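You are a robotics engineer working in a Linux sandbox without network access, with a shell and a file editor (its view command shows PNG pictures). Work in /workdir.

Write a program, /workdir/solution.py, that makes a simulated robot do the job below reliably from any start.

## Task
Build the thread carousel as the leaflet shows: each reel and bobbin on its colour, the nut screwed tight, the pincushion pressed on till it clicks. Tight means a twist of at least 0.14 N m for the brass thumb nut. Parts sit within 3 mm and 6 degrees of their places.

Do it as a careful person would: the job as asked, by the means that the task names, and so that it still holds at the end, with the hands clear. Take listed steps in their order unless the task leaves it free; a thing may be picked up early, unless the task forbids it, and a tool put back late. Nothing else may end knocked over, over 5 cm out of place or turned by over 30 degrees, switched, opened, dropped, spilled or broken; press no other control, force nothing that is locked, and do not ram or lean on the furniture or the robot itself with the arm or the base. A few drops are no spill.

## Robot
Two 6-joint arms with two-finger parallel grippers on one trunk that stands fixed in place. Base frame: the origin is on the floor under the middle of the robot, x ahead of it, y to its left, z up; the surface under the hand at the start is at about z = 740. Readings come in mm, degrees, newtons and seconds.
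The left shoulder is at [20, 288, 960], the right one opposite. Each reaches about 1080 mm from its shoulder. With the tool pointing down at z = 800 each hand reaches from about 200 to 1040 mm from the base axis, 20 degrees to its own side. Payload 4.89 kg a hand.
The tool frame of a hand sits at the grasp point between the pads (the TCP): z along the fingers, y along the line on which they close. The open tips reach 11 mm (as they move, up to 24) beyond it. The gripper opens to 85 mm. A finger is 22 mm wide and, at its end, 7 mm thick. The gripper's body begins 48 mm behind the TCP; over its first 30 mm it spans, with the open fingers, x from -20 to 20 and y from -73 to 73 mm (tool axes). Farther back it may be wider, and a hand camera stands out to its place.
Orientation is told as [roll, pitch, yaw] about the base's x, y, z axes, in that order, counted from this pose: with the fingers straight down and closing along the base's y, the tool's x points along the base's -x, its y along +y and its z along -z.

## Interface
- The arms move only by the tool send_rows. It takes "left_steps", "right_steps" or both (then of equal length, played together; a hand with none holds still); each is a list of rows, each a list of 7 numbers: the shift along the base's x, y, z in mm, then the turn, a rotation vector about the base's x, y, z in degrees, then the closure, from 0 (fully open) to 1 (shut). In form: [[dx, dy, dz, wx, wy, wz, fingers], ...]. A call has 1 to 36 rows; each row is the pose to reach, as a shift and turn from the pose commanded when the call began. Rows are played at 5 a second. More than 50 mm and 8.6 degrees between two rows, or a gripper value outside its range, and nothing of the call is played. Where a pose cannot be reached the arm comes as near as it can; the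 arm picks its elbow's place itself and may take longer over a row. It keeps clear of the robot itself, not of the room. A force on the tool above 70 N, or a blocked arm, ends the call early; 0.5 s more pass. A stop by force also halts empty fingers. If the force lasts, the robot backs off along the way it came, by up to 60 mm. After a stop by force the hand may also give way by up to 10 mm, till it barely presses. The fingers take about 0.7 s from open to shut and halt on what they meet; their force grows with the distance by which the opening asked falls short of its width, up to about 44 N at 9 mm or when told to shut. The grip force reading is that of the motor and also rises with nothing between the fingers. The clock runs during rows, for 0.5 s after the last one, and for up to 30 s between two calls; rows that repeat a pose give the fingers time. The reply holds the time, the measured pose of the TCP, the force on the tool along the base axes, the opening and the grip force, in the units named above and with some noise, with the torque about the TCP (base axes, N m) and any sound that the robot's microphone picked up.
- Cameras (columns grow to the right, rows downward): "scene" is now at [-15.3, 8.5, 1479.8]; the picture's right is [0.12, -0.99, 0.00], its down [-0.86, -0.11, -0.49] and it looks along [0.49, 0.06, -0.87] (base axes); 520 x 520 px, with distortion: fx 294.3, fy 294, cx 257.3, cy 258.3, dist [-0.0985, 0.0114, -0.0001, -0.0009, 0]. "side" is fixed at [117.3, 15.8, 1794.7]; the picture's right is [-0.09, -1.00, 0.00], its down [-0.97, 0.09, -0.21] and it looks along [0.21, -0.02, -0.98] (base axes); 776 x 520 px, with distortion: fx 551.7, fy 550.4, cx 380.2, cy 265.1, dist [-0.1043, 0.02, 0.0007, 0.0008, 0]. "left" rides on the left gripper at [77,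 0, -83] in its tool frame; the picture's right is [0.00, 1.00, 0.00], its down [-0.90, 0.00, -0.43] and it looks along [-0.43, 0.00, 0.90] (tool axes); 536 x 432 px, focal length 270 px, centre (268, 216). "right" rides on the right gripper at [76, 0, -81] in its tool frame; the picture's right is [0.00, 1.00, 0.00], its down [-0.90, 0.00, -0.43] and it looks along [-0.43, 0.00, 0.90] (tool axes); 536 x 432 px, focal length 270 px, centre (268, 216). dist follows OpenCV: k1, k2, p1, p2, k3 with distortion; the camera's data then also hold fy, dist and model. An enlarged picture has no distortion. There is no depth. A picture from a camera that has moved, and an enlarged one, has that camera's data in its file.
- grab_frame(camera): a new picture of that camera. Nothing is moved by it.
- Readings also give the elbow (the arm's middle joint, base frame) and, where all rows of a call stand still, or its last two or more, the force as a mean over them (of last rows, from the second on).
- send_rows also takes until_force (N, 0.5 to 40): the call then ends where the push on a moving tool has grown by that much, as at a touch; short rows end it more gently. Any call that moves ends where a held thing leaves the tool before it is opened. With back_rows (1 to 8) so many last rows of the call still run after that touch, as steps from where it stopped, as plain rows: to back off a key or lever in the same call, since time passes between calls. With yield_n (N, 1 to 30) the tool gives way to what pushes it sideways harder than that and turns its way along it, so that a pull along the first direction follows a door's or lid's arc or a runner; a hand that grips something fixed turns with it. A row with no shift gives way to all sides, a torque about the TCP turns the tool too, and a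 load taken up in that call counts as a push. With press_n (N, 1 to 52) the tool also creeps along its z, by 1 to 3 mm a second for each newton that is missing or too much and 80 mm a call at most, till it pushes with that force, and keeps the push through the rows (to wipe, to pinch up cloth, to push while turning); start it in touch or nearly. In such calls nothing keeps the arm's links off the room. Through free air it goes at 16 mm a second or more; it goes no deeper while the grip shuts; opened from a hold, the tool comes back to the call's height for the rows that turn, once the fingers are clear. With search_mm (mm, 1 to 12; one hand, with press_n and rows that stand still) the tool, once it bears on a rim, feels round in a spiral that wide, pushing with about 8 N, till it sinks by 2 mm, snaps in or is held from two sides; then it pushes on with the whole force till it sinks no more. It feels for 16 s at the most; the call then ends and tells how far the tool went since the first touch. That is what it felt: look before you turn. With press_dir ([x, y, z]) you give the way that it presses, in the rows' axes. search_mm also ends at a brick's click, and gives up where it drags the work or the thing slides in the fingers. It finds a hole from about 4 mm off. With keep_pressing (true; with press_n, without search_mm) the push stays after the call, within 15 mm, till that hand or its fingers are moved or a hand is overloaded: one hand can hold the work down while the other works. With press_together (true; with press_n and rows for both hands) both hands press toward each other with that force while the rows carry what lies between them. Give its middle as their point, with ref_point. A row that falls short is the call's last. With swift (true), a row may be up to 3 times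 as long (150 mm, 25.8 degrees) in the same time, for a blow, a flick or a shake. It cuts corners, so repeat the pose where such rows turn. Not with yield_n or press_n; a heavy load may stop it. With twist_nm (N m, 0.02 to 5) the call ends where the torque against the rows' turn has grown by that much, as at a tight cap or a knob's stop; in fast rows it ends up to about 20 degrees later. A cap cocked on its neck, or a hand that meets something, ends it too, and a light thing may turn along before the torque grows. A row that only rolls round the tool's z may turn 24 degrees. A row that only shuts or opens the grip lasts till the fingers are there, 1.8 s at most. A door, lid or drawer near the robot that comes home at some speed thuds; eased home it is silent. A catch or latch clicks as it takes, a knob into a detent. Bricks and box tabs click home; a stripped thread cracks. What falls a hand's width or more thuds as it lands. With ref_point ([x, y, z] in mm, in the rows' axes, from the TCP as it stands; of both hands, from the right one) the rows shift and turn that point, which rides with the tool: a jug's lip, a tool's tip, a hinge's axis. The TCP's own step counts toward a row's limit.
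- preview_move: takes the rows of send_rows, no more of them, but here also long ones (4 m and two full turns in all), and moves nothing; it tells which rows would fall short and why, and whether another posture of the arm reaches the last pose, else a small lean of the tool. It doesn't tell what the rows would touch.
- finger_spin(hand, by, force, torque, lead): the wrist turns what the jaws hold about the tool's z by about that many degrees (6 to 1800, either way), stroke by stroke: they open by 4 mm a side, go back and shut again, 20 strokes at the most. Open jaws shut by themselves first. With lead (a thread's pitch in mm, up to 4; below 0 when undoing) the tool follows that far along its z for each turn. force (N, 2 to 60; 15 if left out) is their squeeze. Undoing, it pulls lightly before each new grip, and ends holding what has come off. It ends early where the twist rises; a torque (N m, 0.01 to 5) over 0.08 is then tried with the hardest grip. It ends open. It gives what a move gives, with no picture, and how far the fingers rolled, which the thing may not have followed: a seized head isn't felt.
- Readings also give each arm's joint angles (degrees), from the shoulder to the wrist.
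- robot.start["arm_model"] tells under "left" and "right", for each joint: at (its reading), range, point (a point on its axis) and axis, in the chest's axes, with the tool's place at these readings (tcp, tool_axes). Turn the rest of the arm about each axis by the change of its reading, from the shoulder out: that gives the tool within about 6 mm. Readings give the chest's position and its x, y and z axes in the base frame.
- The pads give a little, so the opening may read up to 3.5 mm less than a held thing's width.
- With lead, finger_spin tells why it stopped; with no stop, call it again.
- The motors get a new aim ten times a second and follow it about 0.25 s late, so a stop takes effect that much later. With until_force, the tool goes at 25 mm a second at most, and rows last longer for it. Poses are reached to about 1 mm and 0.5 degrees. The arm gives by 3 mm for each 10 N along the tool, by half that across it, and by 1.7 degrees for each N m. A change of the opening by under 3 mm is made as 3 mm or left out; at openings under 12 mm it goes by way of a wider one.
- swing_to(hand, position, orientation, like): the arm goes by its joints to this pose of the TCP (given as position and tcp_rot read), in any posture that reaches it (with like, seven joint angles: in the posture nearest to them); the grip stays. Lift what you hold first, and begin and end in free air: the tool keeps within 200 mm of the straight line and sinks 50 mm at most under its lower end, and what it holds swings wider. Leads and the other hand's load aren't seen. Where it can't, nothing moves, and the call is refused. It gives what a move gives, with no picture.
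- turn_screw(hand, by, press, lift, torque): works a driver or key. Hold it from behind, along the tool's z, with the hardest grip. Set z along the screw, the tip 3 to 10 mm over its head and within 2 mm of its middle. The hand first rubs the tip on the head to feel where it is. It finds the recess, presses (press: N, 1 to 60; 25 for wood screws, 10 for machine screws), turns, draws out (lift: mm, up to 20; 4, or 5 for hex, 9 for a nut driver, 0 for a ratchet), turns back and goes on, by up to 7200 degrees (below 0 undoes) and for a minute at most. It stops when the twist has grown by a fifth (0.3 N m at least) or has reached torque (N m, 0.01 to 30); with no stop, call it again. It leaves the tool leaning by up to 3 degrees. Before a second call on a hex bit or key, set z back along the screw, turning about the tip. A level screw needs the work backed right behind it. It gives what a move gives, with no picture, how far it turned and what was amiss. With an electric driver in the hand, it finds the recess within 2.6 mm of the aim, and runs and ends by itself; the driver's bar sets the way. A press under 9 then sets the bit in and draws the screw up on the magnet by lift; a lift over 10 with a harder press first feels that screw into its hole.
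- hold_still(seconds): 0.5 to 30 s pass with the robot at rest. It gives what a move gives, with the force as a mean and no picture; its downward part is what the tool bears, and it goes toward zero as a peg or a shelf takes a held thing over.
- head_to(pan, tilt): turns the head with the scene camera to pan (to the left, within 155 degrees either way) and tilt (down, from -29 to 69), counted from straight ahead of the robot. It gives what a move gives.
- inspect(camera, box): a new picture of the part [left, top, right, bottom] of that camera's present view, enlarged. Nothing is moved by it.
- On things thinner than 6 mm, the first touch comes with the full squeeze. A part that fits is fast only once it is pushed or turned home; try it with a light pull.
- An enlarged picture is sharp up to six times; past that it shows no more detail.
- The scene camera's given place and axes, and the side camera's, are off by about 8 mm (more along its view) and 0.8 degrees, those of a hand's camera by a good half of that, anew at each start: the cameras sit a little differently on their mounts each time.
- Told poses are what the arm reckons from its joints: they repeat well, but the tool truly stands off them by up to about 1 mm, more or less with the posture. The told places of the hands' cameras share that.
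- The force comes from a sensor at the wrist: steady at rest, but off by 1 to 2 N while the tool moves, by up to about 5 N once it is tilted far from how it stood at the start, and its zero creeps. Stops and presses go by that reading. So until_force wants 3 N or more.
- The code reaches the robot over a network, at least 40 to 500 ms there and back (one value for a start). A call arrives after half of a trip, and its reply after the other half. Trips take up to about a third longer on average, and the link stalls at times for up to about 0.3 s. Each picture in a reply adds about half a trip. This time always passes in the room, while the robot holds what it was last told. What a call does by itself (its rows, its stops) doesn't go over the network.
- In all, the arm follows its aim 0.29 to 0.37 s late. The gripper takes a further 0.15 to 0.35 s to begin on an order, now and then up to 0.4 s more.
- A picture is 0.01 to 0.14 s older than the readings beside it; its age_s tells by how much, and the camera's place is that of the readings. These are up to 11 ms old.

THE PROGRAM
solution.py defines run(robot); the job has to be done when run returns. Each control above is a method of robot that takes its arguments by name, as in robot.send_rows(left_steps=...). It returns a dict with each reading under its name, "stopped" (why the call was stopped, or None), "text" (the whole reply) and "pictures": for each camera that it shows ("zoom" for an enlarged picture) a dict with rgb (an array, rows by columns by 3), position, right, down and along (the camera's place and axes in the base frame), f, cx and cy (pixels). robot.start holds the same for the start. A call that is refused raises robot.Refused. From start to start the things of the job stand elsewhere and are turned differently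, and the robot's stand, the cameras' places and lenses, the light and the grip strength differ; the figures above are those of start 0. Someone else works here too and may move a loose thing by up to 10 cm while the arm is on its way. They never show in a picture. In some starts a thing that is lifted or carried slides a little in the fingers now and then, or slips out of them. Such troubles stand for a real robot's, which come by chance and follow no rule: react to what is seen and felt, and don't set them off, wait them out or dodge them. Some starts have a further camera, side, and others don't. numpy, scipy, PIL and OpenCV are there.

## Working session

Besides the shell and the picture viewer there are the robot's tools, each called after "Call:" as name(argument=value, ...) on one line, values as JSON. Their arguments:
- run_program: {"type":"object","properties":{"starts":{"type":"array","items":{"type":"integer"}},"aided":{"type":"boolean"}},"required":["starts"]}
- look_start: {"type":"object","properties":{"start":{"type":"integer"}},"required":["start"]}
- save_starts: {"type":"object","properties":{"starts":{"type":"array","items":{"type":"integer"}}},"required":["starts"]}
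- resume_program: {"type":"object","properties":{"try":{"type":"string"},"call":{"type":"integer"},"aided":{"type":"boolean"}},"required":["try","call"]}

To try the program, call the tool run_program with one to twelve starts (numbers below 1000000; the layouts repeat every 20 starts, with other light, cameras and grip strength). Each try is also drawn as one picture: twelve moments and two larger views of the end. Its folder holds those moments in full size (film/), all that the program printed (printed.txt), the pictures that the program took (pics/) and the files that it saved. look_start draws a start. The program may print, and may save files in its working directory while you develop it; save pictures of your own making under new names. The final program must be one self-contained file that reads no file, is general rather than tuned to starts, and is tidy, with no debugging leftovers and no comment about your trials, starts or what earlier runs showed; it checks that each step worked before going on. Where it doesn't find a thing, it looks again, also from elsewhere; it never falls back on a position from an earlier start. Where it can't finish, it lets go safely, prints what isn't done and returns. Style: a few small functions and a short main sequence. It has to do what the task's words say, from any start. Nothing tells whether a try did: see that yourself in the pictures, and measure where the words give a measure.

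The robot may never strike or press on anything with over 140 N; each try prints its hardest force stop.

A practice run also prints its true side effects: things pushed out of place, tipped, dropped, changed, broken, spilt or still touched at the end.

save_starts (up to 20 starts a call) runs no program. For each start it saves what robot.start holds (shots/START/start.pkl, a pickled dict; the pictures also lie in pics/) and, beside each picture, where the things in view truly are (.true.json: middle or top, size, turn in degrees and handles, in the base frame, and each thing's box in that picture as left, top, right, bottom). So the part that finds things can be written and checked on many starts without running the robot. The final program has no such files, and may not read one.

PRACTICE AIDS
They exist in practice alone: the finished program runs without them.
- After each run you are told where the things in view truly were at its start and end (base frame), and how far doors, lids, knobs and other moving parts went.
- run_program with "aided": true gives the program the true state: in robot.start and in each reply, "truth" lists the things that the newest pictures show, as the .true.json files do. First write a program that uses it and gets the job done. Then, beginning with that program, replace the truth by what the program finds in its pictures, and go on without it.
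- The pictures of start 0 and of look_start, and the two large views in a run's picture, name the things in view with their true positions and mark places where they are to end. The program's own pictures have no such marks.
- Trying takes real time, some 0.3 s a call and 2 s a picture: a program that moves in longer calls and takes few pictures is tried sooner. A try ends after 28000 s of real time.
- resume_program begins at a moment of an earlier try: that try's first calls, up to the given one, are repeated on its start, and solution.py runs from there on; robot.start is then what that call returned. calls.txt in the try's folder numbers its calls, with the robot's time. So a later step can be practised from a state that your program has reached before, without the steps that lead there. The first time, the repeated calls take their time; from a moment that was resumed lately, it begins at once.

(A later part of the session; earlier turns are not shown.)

Call:
run_program(starts=[9,10,1,2,3,4,6,7,11,12,13,15])

```text
start 9: the program ran to its end; ended at 1221 s after 587 calls; force stops 0; side effects: none; picture: runs/019_start9/film.png
truly, at the start (base frame, mm): carousel foot middle [395.0, 124.0, 826.0], turned -174.0 degrees; white bearing ring middle [276.0, 329.0, 750.0], turned -153.0 degrees; large turntable middle [463.0, 431.0, 763.0], turned -86.0 degrees; long brown spacer middle [519.0, 282.0, 765.0], turned 169.0 degrees; white bearing ring middle [370.0, 295.0, 750.0], turned -86.0 degrees; small turntable middle [308.0, 422.0, 758.0], turned -86.0 degrees; black collar middle [427.0, 304.0, 751.0], turned 78.0 degrees; red cotton reel middle [572.0, -176.0, 759.0], turned 32.0 degrees; red plastic bobbin middle [246.0, -102.0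, 751.0], turned -99.0 degrees; orange cotton reel middle [378.0, -297.0, 759.0], turned -142.0 degrees; orange plastic bobbin middle [258.0, -297.0, 746.0], turned 17.0 degrees; yellow cotton reel middle [473.0, -199.0, 764.0], turned 9.0 degrees; yellow plastic bobbin middle [313.0, -194.0, 751.0], turned 110.0 degrees; green cotton reel middle [293.0, -65.0, 764.0], turned 66.0 degrees; green plastic bobbin middle [503.0, -25.0, 751.0], turned -170.0 degrees; blue cotton reel middle [552.0, -54.0, 759.0], turned -152.0 degrees
truly, at the end (base frame, mm): carousel foot middle [395.0, 124.0, 826.0], turned -175.0 degrees; white bearing ring middle [395.0, 124.0, 841.0], turned -152.0 degrees; large turntable middle [395.0, 123.0, 786.0], turned -87.0 degrees; long brown spacer middle [394.0, 124.0, 816.0], turned 165.0 degrees; white bearing ring middle [395.0, 124.0, 763.0], turned -87.0 degrees; small turntable middle [395.0, 124.0, 859.0], turned -85.0 degrees; black collar middle [395.0, 124.0, 878.0], turned 78.0 degrees; red cotton reel middle [344.0, 121.0, 795.0], turned -9.0 degrees; red plastic bobbin middle [356.0, 121.0, 860.0], turned -99.0 degrees; orange cotton reel middle [371.0, 77.0, 795.0], turned -174.0 degrees; orange plastic bobbin middle [379.0, 89.0, 860.0], turned -52.0 degrees; yellow cotton reel middle [422.0, 80.0, 795.0], turned 68.0 degrees; yellow plastic bobbin middle [417.0, 92.0, 860.0], turned 149.0 degrees; green cotton reel middle [448.0, 126.0, 795.0], turned 125.0 degrees; green plastic bobbin middle [434.0, 127.0, 860.0], turned -160.0 degrees; blue cotton reel middle [419.0, 170.0, 795.0], turned -93.0 degrees
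the yellow reel: it is no longer where it was
The carousel is built.

start 10: the program ran to its end; ended at 1638 s after 813 calls; force stops 0; side effects: none; picture: runs/019_start10/film.png
truly, at the start (base frame, mm): carousel foot middle [775.0, 127.0, 826.0], turned -107.0 degrees; white bearing ring middle [594.0, 318.0, 750.0], turned -13.0 degrees; large turntable middle [801.0, 427.0, 763.0], turned -90.0 degrees; long brown spacer middle [813.0, 294.0, 765.0], turned -42.0 degrees; white bearing ring middle [699.0, 297.0, 750.0], turned -90.0 degrees; small turntable middle [633.0, 439.0, 758.0], turned -2.0 degrees; black collar middle [743.0, 304.0, 751.0], turned -104.0 degrees; red cotton reel middle [824.0, -89.0, 764.0], turned -156.0 degrees; red plastic bobbin middle [607.0, -208.0, 751.0], turned -17.0 degrees; orange cotton reel middle [772.0, -37.0, 764.0], turned -90.0 degrees; orange plastic bobbin middle [674.0, -289.0, 746.0], turned 157.0 degrees; yellow cotton reel middle [836.0, -169.0, 764.0], turned -90.0 degrees; yellow plastic bobbin middle [667.0, -104.0, 751.0], turned 84.0 degrees; green cotton reel middle [672.0, -149.0, 764.0], turned -176.0 degrees; green plastic bobbin middle [726.0, -83.0, 751.0], turned -19.0 degrees; blue cotton reel middle [916.0, -56.0, 759.0], turned -133.0 degrees
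truly, at the end (base frame, mm): carousel foot middle [775.0, 127.0, 826.0], turned -107.0 degrees; white bearing ring middle [775.0, 126.0, 841.0], turned -19.0 degrees; large turntable middle [775.0, 126.0, 786.0], turned -94.0 degrees; long brown spacer middle [775.0, 126.0, 816.0], turned -49.0 degrees; white bearing ring middle [775.0, 127.0, 763.0], turned -93.0 degrees; small turntable middle [775.0, 126.0, 859.0], turned -8.0 degrees; black collar middle [774.0, 126.0, 878.0], turned -105.0 degrees; red cotton reel middle [723.0, 129.0, 795.0], turned -160.0 degrees; red plastic bobbin middle [769.0, 89.0, 860.0], turned -93.0 degrees; orange cotton reel middle [746.0, 83.0, 795.0], turned -115.0 degrees; orange plastic bobbin middle [806.0, 103.0, 860.0], turned 142.0 degrees; yellow cotton reel middle [798.0, 79.0, 795.0], turned -153.0 degrees; yellow plastic bobbin middle [811.0, 140.0, 860.0], turned -162.0 degrees; green cotton reel middle [827.0, 123.0, 795.0], turned 179.0 degrees; green plastic bobbin middle [780.0, 164.0, 860.0], turned -126.0 degrees; blue cotton reel middle [804.0, 168.0, 795.0], turned 164.0 degrees
the green bobbin: its hole does not go over the tip
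the green bobbin: it is no longer where it was
the green bobbin: its hole does not go over the tip
the green bobbin: it is no longer where it was
the green bobbin: its hole does not go over the tip
the green bobbin: it is no longer where it was
The carousel is built.

start 1: the program ran to its end; ended at 1146 s after 581 calls; force stops 0; side effects: none; picture: runs/019_start1/film.png
truly, at the start (base frame, mm): carousel foot middle [402.0, 58.0, 826.0], turned -93.0 degrees; white bearing ring middle [324.0, 241.0, 750.0], turned -177.0 degrees; large turntable middle [470.0, 382.0, 763.0], turned -90.0 degrees; long brown spacer middle [529.0, 222.0, 765.0], turned 52.0 degrees; white bearing ring middle [365.0, 300.0, 750.0], turned -111.0 degrees; small turntable middle [324.0, 411.0, 758.0], turned -174.0 degrees; black collar middle [439.0, 252.0, 751.0], turned -90.0 degrees; red cotton reel middle [564.0, -104.0, 759.0], turned 114.0 degrees; red plastic bobbin middle [297.0, -224.0, 751.0], turned 174.0 degrees; orange cotton reel middle [422.0, -87.0, 764.0], turned -90.0 degrees; orange plastic bobbin middle [334.0, -134.0, 751.0], turned -75.0 degrees; yellow cotton reel middle [495.0, -212.0, 764.0], turned 50.0 degrees; yellow plastic bobbin middle [292.0, -262.0, 751.0], turned -4.0 degrees; green cotton reel middle [422.0, -153.0, 764.0], turned -90.0 degrees; green plastic bobbin middle [245.0, -75.0, 751.0], turned 61.0 degrees; blue cotton reel middle [486.0, -153.0, 764.0], turned -90.0 degrees
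truly, at the end (base frame, mm): carousel foot middle [402.0, 59.0, 826.0], turned -94.0 degrees; white bearing ring middle [402.0, 59.0, 841.0], turned -177.0 degrees; large turntable middle [402.0, 58.0, 786.0], turned -92.0 degrees; long brown spacer middle [402.0, 58.0, 816.0], turned 48.0 degrees; white bearing ring middle [402.0, 58.0, 763.0], turned -112.0 degrees; small turntable middle [402.0, 59.0, 859.0], turned -176.0 degrees; black collar middle [402.0, 58.0, 878.0], turned -92.0 degrees; red cotton reel middle [351.0, 60.0, 795.0], turned 113.0 degrees; red plastic bobbin middle [400.0, 97.0, 860.0], turned 176.0 degrees; orange cotton reel middle [374.0, 15.0, 795.0], turned -95.0 degrees; orange plastic bobbin middle [367.0, 75.0, 860.0], turned -24.0 degrees; yellow cotton reel middle [426.0, 13.0, 795.0], turned 99.0 degrees; yellow plastic bobbin middle [370.0, 37.0, 860.0], turned -64.0 degrees; green cotton reel middle [454.0, 56.0, 795.0], turned -33.0 degrees; green plastic bobbin middle [405.0, 19.0, 860.0], turned 91.0 degrees; blue cotton reel middle [429.0, 103.0, 795.0], turned -32.0 degrees
the orange reel: it is no longer where it was
The carousel is built.

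start 2: the program ran to its end; ended at 1146 s after 582 calls; force stops 0; side effects: none; picture: runs/019_start2/film.png
truly, at the start (base frame, mm): carousel foot middle [407.0, 31.0, 826.0], turned 57.0 degrees; white bearing ring middle [244.0, 215.0, 750.0], turned 14.0 degrees; large turntable middle [451.0, 327.0, 763.0], turned -90.0 degrees; long brown spacer middle [530.0, 219.0, 765.0], turned 5.0 degrees; white bearing ring middle [351.0, 222.0, 750.0], turned -93.0 degrees; small turntable middle [295.0, 327.0, 758.0], turned -90.0 degrees; black collar middle [362.0, 166.0, 751.0], turned -53.0 degrees; red cotton reel middle [561.0, -193.0, 759.0], turned -20.0 degrees; red plastic bobbin middle [267.0, -272.0, 751.0], turned 14.0 degrees; orange cotton reel middle [355.0, -287.0, 764.0], turned 96.0 degrees; orange plastic bobbin middle [309.0, -379.0, 746.0], turned -111.0 degrees; yellow cotton reel middle [479.0, -334.0, 764.0], turned -108.0 degrees; yellow plastic bobbin middle [327.0, -212.0, 751.0], turned 160.0 degrees; green cotton reel middle [445.0, -184.0, 764.0], turned 85.0 degrees; green plastic bobbin middle [376.0, -147.0, 751.0], turned -93.0 degrees; blue cotton reel middle [573.0, -282.0, 759.0], turned 83.0 degrees
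truly, at the end (base frame, mm): carousel foot middle [409.0, 32.0, 826.0], turned 55.0 degrees; white bearing ring middle [410.0, 32.0, 841.0], turned 13.0 degrees; large turntable middle [409.0, 31.0, 786.0], turned -91.0 degrees; long brown spacer middle [409.0, 31.0, 816.0], turned -1.0 degrees; white bearing ring middle [409.0, 32.0, 763.0], turned -96.0 degrees; small turntable middle [409.0, 32.0, 859.0], turned -90.0 degrees; black collar middle [410.0, 32.0, 878.0], turned -57.0 degrees; red cotton reel middle [358.0, 33.0, 795.0], turned 9.0 degrees; red plastic bobbin middle [370.0, 31.0, 860.0], turned 57.0 degrees; orange cotton reel middle [383.0, -12.0, 795.0], turned 156.0 degrees; orange plastic bobbin middle [391.0, -2.0, 860.0], turned -140.0 degrees; yellow cotton reel middle [434.0, -13.0, 795.0], turned -49.0 degrees; yellow plastic bobbin middle [430.0, -3.0, 860.0], turned 159.0 degrees; green cotton reel middle [462.0, 31.0, 795.0], turned -26.0 degrees; green plastic bobbin middle [449.0, 31.0, 860.0], turned -35.0 degrees; blue cotton reel middle [437.0, 76.0, 795.0], turned 121.0 degrees
the collar: the fingers did not close on it
The carousel is built.

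start 3: the program ran to its end; ended at 1078 s after 563 calls; force stops 0; side effects: none; picture: runs/019_start3/film.png
truly, at the start (base frame, mm): carousel foot middle [457.0, 138.0, 826.0], turned -25.0 degrees; white bearing ring middle [362.0, 277.0, 750.0], turned -38.0 degrees; large turntable middle [501.0, 427.0, 763.0], turned -90.0 degrees; long brown spacer middle [543.0, 297.0, 765.0], turned -90.0 degrees; white bearing ring middle [612.0, 261.0, 745.0], turned 105.0 degrees; small turntable middle [347.0, 447.0, 758.0], turned 167.0 degrees; black collar middle [499.0, 300.0, 751.0], turned -34.0 degrees; red cotton reel middle [540.0, -55.0, 764.0], turned -54.0 degrees; red plastic bobbin middle [312.0, -294.0, 746.0], turned 126.0 degrees; orange cotton reel middle [468.0, -73.0, 764.0], turned -95.0 degrees; orange plastic bobbin middle [301.0, -107.0, 751.0], turned 39.0 degrees; yellow cotton reel middle [536.0, -169.0, 764.0], turned -90.0 degrees; yellow plastic bobbin middle [300.0, -197.0, 751.0], turned 118.0 degrees; green cotton reel middle [413.0, -177.0, 764.0], turned -103.0 degrees; green plastic bobbin middle [423.0, -81.0, 751.0], turned 97.0 degrees; blue cotton reel middle [551.0, -115.0, 764.0], turned 104.0 degrees
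truly, at the end (base frame, mm): carousel foot middle [458.0, 138.0, 826.0], turned -26.0 degrees; white bearing ring middle [458.0, 139.0, 763.0], turned -39.0 degrees; large turntable middle [458.0, 138.0, 786.0], turned -90.0 degrees; long brown spacer middle [458.0, 139.0, 816.0], turned -91.0 degrees; white bearing ring middle [458.0, 138.0, 841.0], turned 105.0 degrees; small turntable middle [458.0, 139.0, 859.0], turned 167.0 degrees; black collar middle [458.0, 138.0, 878.0], turned -35.0 degrees; red cotton reel middle [406.0, 138.0, 795.0], turned -74.0 degrees; red plastic bobbin middle [467.0, 178.0, 860.0], turned 126.0 degrees; orange cotton reel middle [432.0, 93.0, 795.0], turned -126.0 degrees; orange plastic bobbin middle [430.0, 166.0, 860.0], turned 19.0 degrees; yellow cotton reel middle [484.0, 93.0, 795.0], turned -61.0 degrees; yellow plastic bobbin middle [421.0, 128.0, 860.0], turned 159.0 degrees; green cotton reel middle [510.0, 138.0, 795.0], turned -45.0 degrees; green plastic bobbin middle [448.0, 102.0, 860.0], turned 137.0 degrees; blue cotton reel middle [484.0, 183.0, 795.0], turned 163.0 degrees
The carousel is built.

start 4: the program ran to its end; ended at 1164 s after 603 calls; force stops 0; side effects: none; picture: runs/019_start4/film.png
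truly, at the start (base frame, mm): carousel foot middle [468.0, 127.0, 826.0], turned -6.0 degrees; white bearing ring middle [327.0, 297.0, 750.0], turned -90.0 degrees; large turntable middle [501.0, 427.0, 763.0], turned -90.0 degrees; long brown spacer middle [573.0, 291.0, 765.0], turned 129.0 degrees; white bearing ring middle [391.0, 275.0, 750.0], turned -160.0 degrees; small turntable middle [345.0, 427.0, 758.0], turned -90.0 degrees; black collar middle [452.0, 289.0, 751.0], turned -145.0 degrees; red cotton reel middle [596.0, -53.0, 759.0], turned -80.0 degrees; red plastic bobbin middle [327.0, -83.0, 751.0], turned -47.0 degrees; orange cotton reel middle [478.0, -24.0, 764.0], turned 46.0 degrees; orange plastic bobbin middle [441.0, -297.0, 746.0], turned -99.0 degrees; yellow cotton reel middle [536.0, -169.0, 764.0], turned -90.0 degrees; yellow plastic bobbin middle [335.0, -37.0, 751.0], turned -90.0 degrees; green cotton reel middle [445.0, -94.0, 764.0], turned 42.0 degrees; green plastic bobbin middle [297.0, -174.0, 751.0], turned 108.0 degrees; blue cotton reel middle [536.0, -103.0, 764.0], turned -90.0 degrees
truly, at the end (base frame, mm): carousel foot middle [468.0, 127.0, 826.0], turned -7.0 degrees; white bearing ring middle [468.0, 127.0, 841.0], turned -90.0 degrees; large turntable middle [468.0, 127.0, 786.0], turned -90.0 degrees; long brown spacer middle [468.0, 128.0, 816.0], turned 129.0 degrees; white bearing ring middle [468.0, 127.0, 763.0], turned -161.0 degrees; small turntable middle [468.0, 127.0, 859.0], turned -89.0 degrees; black collar middle [468.0, 127.0, 878.0], turned -145.0 degrees; red cotton reel middle [417.0, 128.0, 795.0], turned -40.0 degrees; red plastic bobbin middle [430.0, 127.0, 860.0], turned -45.0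 degrees; orange cotton reel middle [442.0, 83.0, 795.0], turned 106.0 degrees; orange plastic bobbin middle [449.0, 94.0, 860.0], turned -99.0 degrees; yellow cotton reel middle [493.0, 82.0, 795.0], turned -31.0 degrees; yellow plastic bobbin middle [488.0, 94.0, 860.0], turned -60.0 degrees; green cotton reel middle [521.0, 127.0, 795.0], turned -70.0 degrees; green plastic bobbin middle [508.0, 128.0, 860.0], turned 111.0 degrees; blue cotton reel middle [494.0, 172.0, 795.0], turned -51.0 degrees
the purple reel: it is no longer where it was
The carousel is built.

start 6: the program ran to its end; ended at 1120 s after 577 calls; force stops 0; side effects: none; picture: runs/019_start6/film.png
truly, at the start (base frame, mm): carousel foot middle [666.0, 139.0, 826.0], turned 7.0 degrees; white bearing ring middle [527.0, 297.0, 750.0], turned -90.0 degrees; large turntable middle [701.0, 427.0, 763.0], turned -90.0 degrees; long brown spacer middle [833.0, 267.0, 760.0], turned -92.0 degrees; white bearing ring middle [599.0, 297.0, 750.0], turned -90.0 degrees; small turntable middle [545.0, 427.0, 758.0], turned -90.0 degrees; black collar middle [846.0, 361.0, 746.0], turned -2.0 degrees; red cotton reel middle [736.0, -37.0, 764.0], turned -90.0 degrees; red plastic bobbin middle [500.0, -299.0, 746.0], turned 30.0 degrees; orange cotton reel middle [566.0, -73.0, 764.0], turned 78.0 degrees; orange plastic bobbin middle [751.0, -245.0, 751.0], turned 69.0 degrees; yellow cotton reel middle [697.0, -237.0, 764.0], turned 167.0 degrees; yellow plastic bobbin middle [498.0, -225.0, 751.0], turned 152.0 degrees; green cotton reel middle [500.0, -140.0, 764.0], turned 105.0 degrees; green plastic bobbin middle [624.0, -103.0, 751.0], turned 136.0 degrees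; blue cotton reel middle [725.0, -110.0, 764.0], turned 158.0 degrees
truly, at the end (base frame, mm): carousel foot middle [666.0, 139.0, 826.0], turned 5.0 degrees; white bearing ring middle [666.0, 139.0, 841.0], turned -91.0 degrees; large turntable middle [666.0, 139.0, 786.0], turned -91.0 degrees; long brown spacer middle [666.0, 139.0, 816.0], turned -91.0 degrees; white bearing ring middle [666.0, 139.0, 763.0], turned -42.0 degrees; small turntable middle [666.0, 138.0, 859.0], turned -90.0 degrees; black collar middle [666.0, 138.0, 878.0], turned -3.0 degrees; red cotton reel middle [614.0, 140.0, 795.0], turned -51.0 degrees; red plastic bobbin middle [628.0, 138.0, 860.0], turned 29.0 degrees; orange cotton reel middle [639.0, 95.0, 795.0], turned 137.0 degrees; orange plastic bobbin middle [647.0, 105.0, 860.0], turned 140.0 degrees; yellow cotton reel middle [691.0, 93.0, 795.0], turned -134.0 degrees; yellow plastic bobbin middle [686.0, 104.0, 860.0], turned 141.0 degrees; green cotton reel middle [718.0, 138.0, 795.0], turned -17.0 degrees; green plastic bobbin middle [706.0, 138.0, 860.0], turned -165.0 degrees; blue cotton reel middle [692.0, 184.0, 795.0], turned -113.0 degrees
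the ring: it is no longer where it was
The carousel is built.

start 7: the program ran to its end; ended at 1075 s after 588 calls; force stops 0; side effects: none; picture: runs/019_start7/film.png
truly, at the start (base frame, mm): carousel foot middle [518.0, 139.0, 826.0], turned -88.0 degrees; white bearing ring middle [366.0, 347.0, 750.0], turned -47.0 degrees; large turntable middle [546.0, 429.0, 763.0], turned -93.0 degrees; long brown spacer middle [616.0, 275.0, 765.0], turned 25.0 degrees; white bearing ring middle [683.0, 417.0, 745.0], turned -26.0 degrees; small turntable middle [390.0, 435.0, 758.0], turned -93.0 degrees; black collar middle [447.0, 320.0, 751.0], turned -49.0 degrees; red cotton reel middle [657.0, -70.0, 759.0], turned 98.0 degrees; red plastic bobbin middle [467.0, -23.0, 751.0], turned -14.0 degrees; orange cotton reel middle [522.0, -37.0, 764.0], turned -90.0 degrees; orange plastic bobbin middle [425.0, -32.0, 751.0], turned 74.0 degrees; yellow cotton reel middle [575.0, -194.0, 764.0], turned -139.0 degrees; yellow plastic bobbin middle [373.0, -198.0, 751.0], turned -93.0 degrees; green cotton reel middle [526.0, -121.0, 764.0], turned 73.0 degrees; green plastic bobbin middle [455.0, -70.0, 751.0], turned 103.0 degrees; blue cotton reel middle [587.0, -68.0, 764.0], turned 0.0 degrees
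truly, at the end (base frame, mm): carousel foot middle [519.0, 139.0, 826.0], turned -89.0 degrees; white bearing ring middle [519.0, 139.0, 841.0], turned -46.0 degrees; large turntable middle [519.0, 139.0, 786.0], turned -93.0 degrees; long brown spacer middle [519.0, 138.0, 816.0], turned 29.0 degrees; small turntable middle [519.0, 139.0, 859.0], turned -93.0 degrees; black collar middle [519.0, 139.0, 878.0], turned -49.0 degrees; red cotton reel middle [468.0, 142.0, 795.0], turned 138.0 degrees; red plastic bobbin middle [480.0, 141.0, 860.0], turned -14.0 degrees; orange cotton reel middle [491.0, 95.0, 795.0], turned -61.0 degrees; orange plastic bobbin middle [498.0, 107.0, 860.0], turned 95.0 degrees; yellow cotton reel middle [543.0, 92.0, 795.0], turned -79.0 degrees; yellow plastic bobbin middle [536.0, 105.0, 860.0], turned -43.0 degrees; green cotton reel middle [571.0, 136.0, 795.0], turned 133.0 degrees; green plastic bobbin middle [558.0, 137.0, 860.0], turned 103.0 degrees; blue cotton reel middle [547.0, 183.0, 795.0], turned 59.0 degrees; blue plastic bobbin middle [540.0, 172.0, 860.0], turned -32.0 degrees
the orange reel: it is no longer where it was
The carousel is built.

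start 11: the program ran to its end; ended at 994 s after 555 calls; force stops 0; side effects: none; picture: runs/019_start11/film.png
truly, at the start (base frame, mm): carousel foot middle [512.0, -20.0, 826.0], turned -117.0 degrees; white bearing ring middle [374.0, 180.0, 750.0], turned 95.0 degrees; large turntable middle [551.0, 277.0, 763.0], turned -90.0 degrees; long brown spacer middle [611.0, 177.0, 765.0], turned 142.0 degrees; white bearing ring middle [485.0, 124.0, 750.0], turned 59.0 degrees; small turntable middle [395.0, 277.0, 758.0], turned -90.0 degrees; black collar middle [549.0, 119.0, 751.0], turned 175.0 degrees; red cotton reel middle [670.0, -265.0, 759.0], turned 89.0 degrees; red plastic bobbin middle [385.0, -202.0, 751.0], turned -114.0 degrees; orange cotton reel middle [504.0, -175.0, 764.0], turned 145.0 degrees; orange plastic bobbin middle [410.0, -272.0, 751.0], turned -8.0 degrees; yellow cotton reel middle [595.0, -348.0, 764.0], turned 108.0 degrees; yellow plastic bobbin middle [348.0, -310.0, 751.0], turned 110.0 degrees; green cotton reel middle [582.0, -173.0, 764.0], turned -143.0 degrees; green plastic bobbin middle [347.0, -446.0, 746.0], turned 31.0 degrees; blue cotton reel middle [603.0, -288.0, 764.0], turned -91.0 degrees
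truly, at the end (base frame, mm): carousel foot middle [513.0, -20.0, 826.0], turned -118.0 degrees; white bearing ring middle [513.0, -20.0, 841.0], turned 93.0 degrees; large turntable middle [513.0, -21.0, 786.0], turned -90.0 degrees; long brown spacer middle [512.0, -21.0, 816.0], turned 141.0 degrees; white bearing ring middle [512.0, -21.0, 763.0], turned 59.0 degrees; small turntable middle [513.0, -20.0, 859.0], turned -90.0 degrees; black collar middle [513.0, -20.0, 878.0], turned 175.0 degrees; red cotton reel middle [461.0, -21.0, 795.0], turned 139.0 degrees; red plastic bobbin middle [474.0, -20.0, 860.0], turned -114.0 degrees; orange cotton reel middle [487.0, -66.0, 795.0], turned 125.0 degrees; orange plastic bobbin middle [494.0, -54.0, 860.0], turned 36.0 degrees; yellow cotton reel middle [539.0, -66.0, 795.0], turned 147.0 degrees; yellow plastic bobbin middle [533.0, -54.0, 860.0], turned 96.0 degrees; green cotton reel middle [565.0, -21.0, 795.0], turned -89.0 degrees; green plastic bobbin middle [553.0, -20.0, 860.0], turned 49.0 degrees; blue cotton reel middle [539.0, 24.0, 795.0], turned -32.0 degrees
The carousel is built.

start 12: the program ran to its end; ended at 654 s after 341 calls; force stops 0; side effects: none; picture: runs/019_start12/film.png
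truly, at the start (base frame, mm): carousel foot middle [449.0, 121.0, 826.0], turned -101.0 degrees; white bearing ring middle [327.0, 297.0, 750.0], turned -90.0 degrees; large turntable middle [501.0, 427.0, 763.0], turned -90.0 degrees; long brown spacer middle [632.0, 305.0, 760.0], turned 104.0 degrees; white bearing ring middle [469.0, 290.0, 750.0], turned 173.0 degrees; small turntable middle [337.0, 445.0, 758.0], turned 147.0 degrees; black collar middle [578.0, 324.0, 751.0], turned 0.0 degrees; red cotton reel middle [556.0, -64.0, 764.0], turned -43.0 degrees; red plastic bobbin middle [319.0, -271.0, 746.0], turned -31.0 degrees; orange cotton reel middle [461.0, -90.0, 764.0], turned 34.0 degrees; orange plastic bobbin middle [358.0, -148.0, 751.0], turned -27.0 degrees; yellow cotton reel middle [519.0, -210.0, 764.0], turned -95.0 degrees; yellow plastic bobbin middle [301.0, -20.0, 751.0], turned -89.0 degrees; green cotton reel middle [408.0, -156.0, 764.0], turned 34.0 degrees; green plastic bobbin middle [385.0, -54.0, 751.0], turned 60.0 degrees; blue cotton reel middle [618.0, -161.0, 759.0], turned -50.0 degrees
truly, at the end (base frame, mm): carousel foot middle [450.0, 121.0, 826.0], turned -101.0 degrees; white bearing ring middle [449.0, 121.0, 841.0], turned -90.0 degrees; large turntable middle [449.0, 121.0, 786.0], turned -89.0 degrees; long brown spacer middle [449.0, 122.0, 816.0], turned 106.0 degrees; white bearing ring middle [449.0, 122.0, 763.0], turned 174.0 degrees; small turntable middle [449.0, 122.0, 859.0], turned 148.0 degrees; black collar middle [578.0, 324.0, 751.0], turned 0.0 degrees; red cotton reel middle [398.0, 119.0, 795.0], turned -81.0 degrees; red plastic bobbin middle [319.0, -271.0, 746.0], turned -31.0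 degrees; orange cotton reel middle [425.0, 75.0, 795.0], turned 6.0 degrees; orange plastic bobbin middle [358.0, -148.0, 751.0], turned -27.0 degrees; yellow cotton reel middle [477.0, 76.0, 795.0], turned -24.0 degrees; yellow plastic bobbin middle [301.0, -20.0, 751.0], turned -89.0 degrees; green cotton reel middle [502.0, 122.0, 795.0], turned 94.0 degrees; green plastic bobbin middle [385.0, -54.0, 751.0], turned 60.0 degrees; blue cotton reel middle [475.0, 167.0, 795.0], turned 21.0 degrees
the red bobbin: the hand touched something on its way down
the red bobbin: the hand touched something on its way down
the red bobbin: the hand touched something on its way down
the red bobbin: the left hand was held up
the red bobbin: the left hand was held up
the red bobbin: the left hand was held up
the red bobbin: the left hand was held up
Not done: the red bobbin, the orange bobbin, the yellow bobbin, the green bobbin, the blue bobbin, the purple bobbin, the collar, the nut, tightening the nut, the pincushion, pressing the pincushion home

start 13: the program ran to its end; ended at 450 s after 209 calls; force stops 0; side effects: none; picture: runs/019_start13/film.png
truly, at the start (base frame, mm): carousel foot middle [566.0, 125.0, 826.0], turned -76.0 degrees; white bearing ring middle [432.0, 324.0, 750.0], turned 66.0 degrees; large turntable middle [601.0, 427.0, 763.0], turned -90.0 degrees; long brown spacer middle [674.0, 287.0, 765.0], turned -146.0 degrees; white bearing ring middle [499.0, 297.0, 750.0], turned -90.0 degrees; small turntable middle [440.0, 461.0, 758.0], turned 175.0 degrees; black collar middle [595.0, 326.0, 751.0], turned -36.0 degrees; red cotton reel middle [636.0, -37.0, 764.0], turned -90.0 degrees; red plastic bobbin middle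 [409.0, -293.0, 746.0], turned 89.0 degrees; orange cotton reel middle [551.0, -20.0, 764.0], turned 80.0 degrees; orange plastic bobbin middle [492.0, -56.0, 751.0], turned -179.0 degrees; yellow cotton reel middle [631.0, -191.0, 764.0], turned 153.0 degrees; yellow plastic bobbin middle [450.0, -150.0, 751.0], turned -94.0 degrees; green cotton reel middle [414.0, -34.0, 764.0], turned -158.0 degrees; green plastic bobbin middle [486.0, -232.0, 751.0], turned -33.0 degrees; blue cotton reel middle [728.0, -182.0, 759.0], turned -17.0 degrees
truly, at the end (base frame, mm): carousel foot middle [566.0, 125.0, 826.0], turned -76.0 degrees; white bearing ring middle [565.0, 126.0, 763.0], turned 66.0 degrees; large turntable middle [602.0, 608.0, 758.0], turned -91.0 degrees; long brown spacer middle [674.0, 287.0, 765.0], turned -146.0 degrees; white bearing ring middle [499.0, 297.0, 750.0], turned -90.0 degrees; small turntable middle [440.0, 461.0, 758.0], turned 175.0 degrees; black collar middle [595.0, 326.0, 751.0], turned -36.0 degrees; red cotton reel middle [636.0, -37.0, 764.0], turned -90.0 degrees; red plastic bobbin middle [409.0, -293.0, 746.0], turned 89.0 degrees; orange cotton reel middle [551.0, -20.0, 764.0], turned 80.0 degrees; orange plastic bobbin middle [492.0, -56.0, 751.0], turned -179.0 degrees; yellow cotton reel middle [631.0, -191.0, 764.0], turned 153.0 degrees; yellow plastic bobbin middle [450.0, -150.0, 751.0], turned -94.0 degrees; green cotton reel middle [414.0, -34.0, 764.0], turned -158.0 degrees; green plastic bobbin middle [486.0, -232.0, 751.0], turned -33.0 degrees; blue cotton reel middle [728.0, -182.0, 759.0], turned -17.0 degrees
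the large turntable: the left hand was held up
the large turntable: the left hand was held up
the large turntable: the left hand was held up
the large turntable: the left hand was held up
the large turntable: the left hand was held up
the large turntable: the left hand was held up
the large turntable: the left hand was held up
Not done: the large turntable, the red reel, the orange reel, the yellow reel, the green reel, the blue reel, the purple reel, the spacer, the ring, the small turntable, the red bobbin, the orange bobbin, the yellow bobbin, the green bobbin, the blue bobbin, the purple bobbin, the collar, the nut, tightening the nut, the pincushion, pressing the pincushion home

start 15: the program ran to its end; ended at 1333 s after 610 calls; force stops 0; side effects: none; picture: runs/019_start15/film.png
truly, at the start (base frame, mm): carousel foot middle [410.0, 98.0, 826.0], turned -98.0 degrees; white bearing ring middle [277.0, 247.0, 750.0], turned -90.0 degrees; large turntable middle [451.0, 377.0, 763.0], turned -90.0 degrees; long brown spacer middle [524.0, 260.0, 765.0], turned 44.0 degrees; white bearing ring middle [402.0, 272.0, 750.0], turned 136.0 degrees; small turntable middle [295.0, 377.0, 758.0], turned -90.0 degrees; black collar middle [495.0, 216.0, 751.0], turned -169.0 degrees; red cotton reel middle [475.0, -156.0, 764.0], turned -64.0 degrees; red plastic bobbin middle [277.0, -104.0, 751.0], turned -24.0 degrees; orange cotton reel middle [341.0, -206.0, 764.0], turned -135.0 degrees; orange plastic bobbin middle [501.0, -266.0, 751.0], turned -63.0 degrees; yellow cotton reel middle [486.0, -219.0, 764.0], turned -90.0 degrees; yellow plastic bobbin middle [391.0, -346.0, 746.0], turned -70.0 degrees; green cotton reel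 middle [422.0, -153.0, 764.0], turned -90.0 degrees; green plastic bobbin middle [381.0, -136.0, 751.0], turned -117.0 degrees; blue cotton reel middle [560.0, -132.0, 759.0], turned 158.0 degrees
truly, at the end (base frame, mm): carousel foot middle [410.0, 99.0, 826.0], turned -98.0 degrees; white bearing ring middle [411.0, 99.0, 841.0], turned -91.0 degrees; large turntable middle [410.0, 99.0, 786.0], turned -89.0 degrees; long brown spacer middle [410.0, 99.0, 816.0], turned 44.0 degrees; white bearing ring middle [410.0, 99.0, 763.0], turned 136.0 degrees; small turntable middle [411.0, 99.0, 859.0], turned -91.0 degrees; black collar middle [411.0, 99.0, 878.0], turned -168.0 degrees; red cotton reel middle [359.0, 98.0, 795.0], turned -104.0 degrees; red plastic bobbin middle [372.0, 99.0, 860.0], turned -44.0 degrees; orange cotton reel middle [385.0, 54.0, 795.0], turned -166.0 degrees; orange plastic bobbin middle [391.0, 65.0, 860.0], turned 9.0 degrees; yellow cotton reel middle [437.0, 54.0, 795.0], turned -32.0 degrees; yellow plastic bobbin middle [429.0, 65.0, 860.0], turned -9.0 degrees; green cotton reel middle [463.0, 100.0, 795.0], turned 10.0 degrees; green plastic bobbin middle [450.0, 98.0, 860.0], turned -117.0 degrees; blue cotton reel middle [435.0, 145.0, 795.0], turned -169.0 degrees
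the green reel: it is no longer where it was
the collar: the fingers did not close on it
The carousel is built.
```

```bash
cd /workdir; ls; ls runs | tail -15; wc -l dev/p*.py solution.py
```

```text
dev
pics
runs
shots
solution.py
start0
017_start8
017_start9
018_start0
019_start1
019_start10
019_start11
019_start12
019_start13
019_start15
019_start2
019_start3
019_start4
019_start6
019_start7
019_start9
   424 dev/p1_vision.py
    83 dev/p2_fit.py
   182 dev/p3_hand.py
   214 dev/p4_bench.py
   402 dev/p5_steps.py
    35 dev/plan20.py
  1344 solution.py
  2684 total
```

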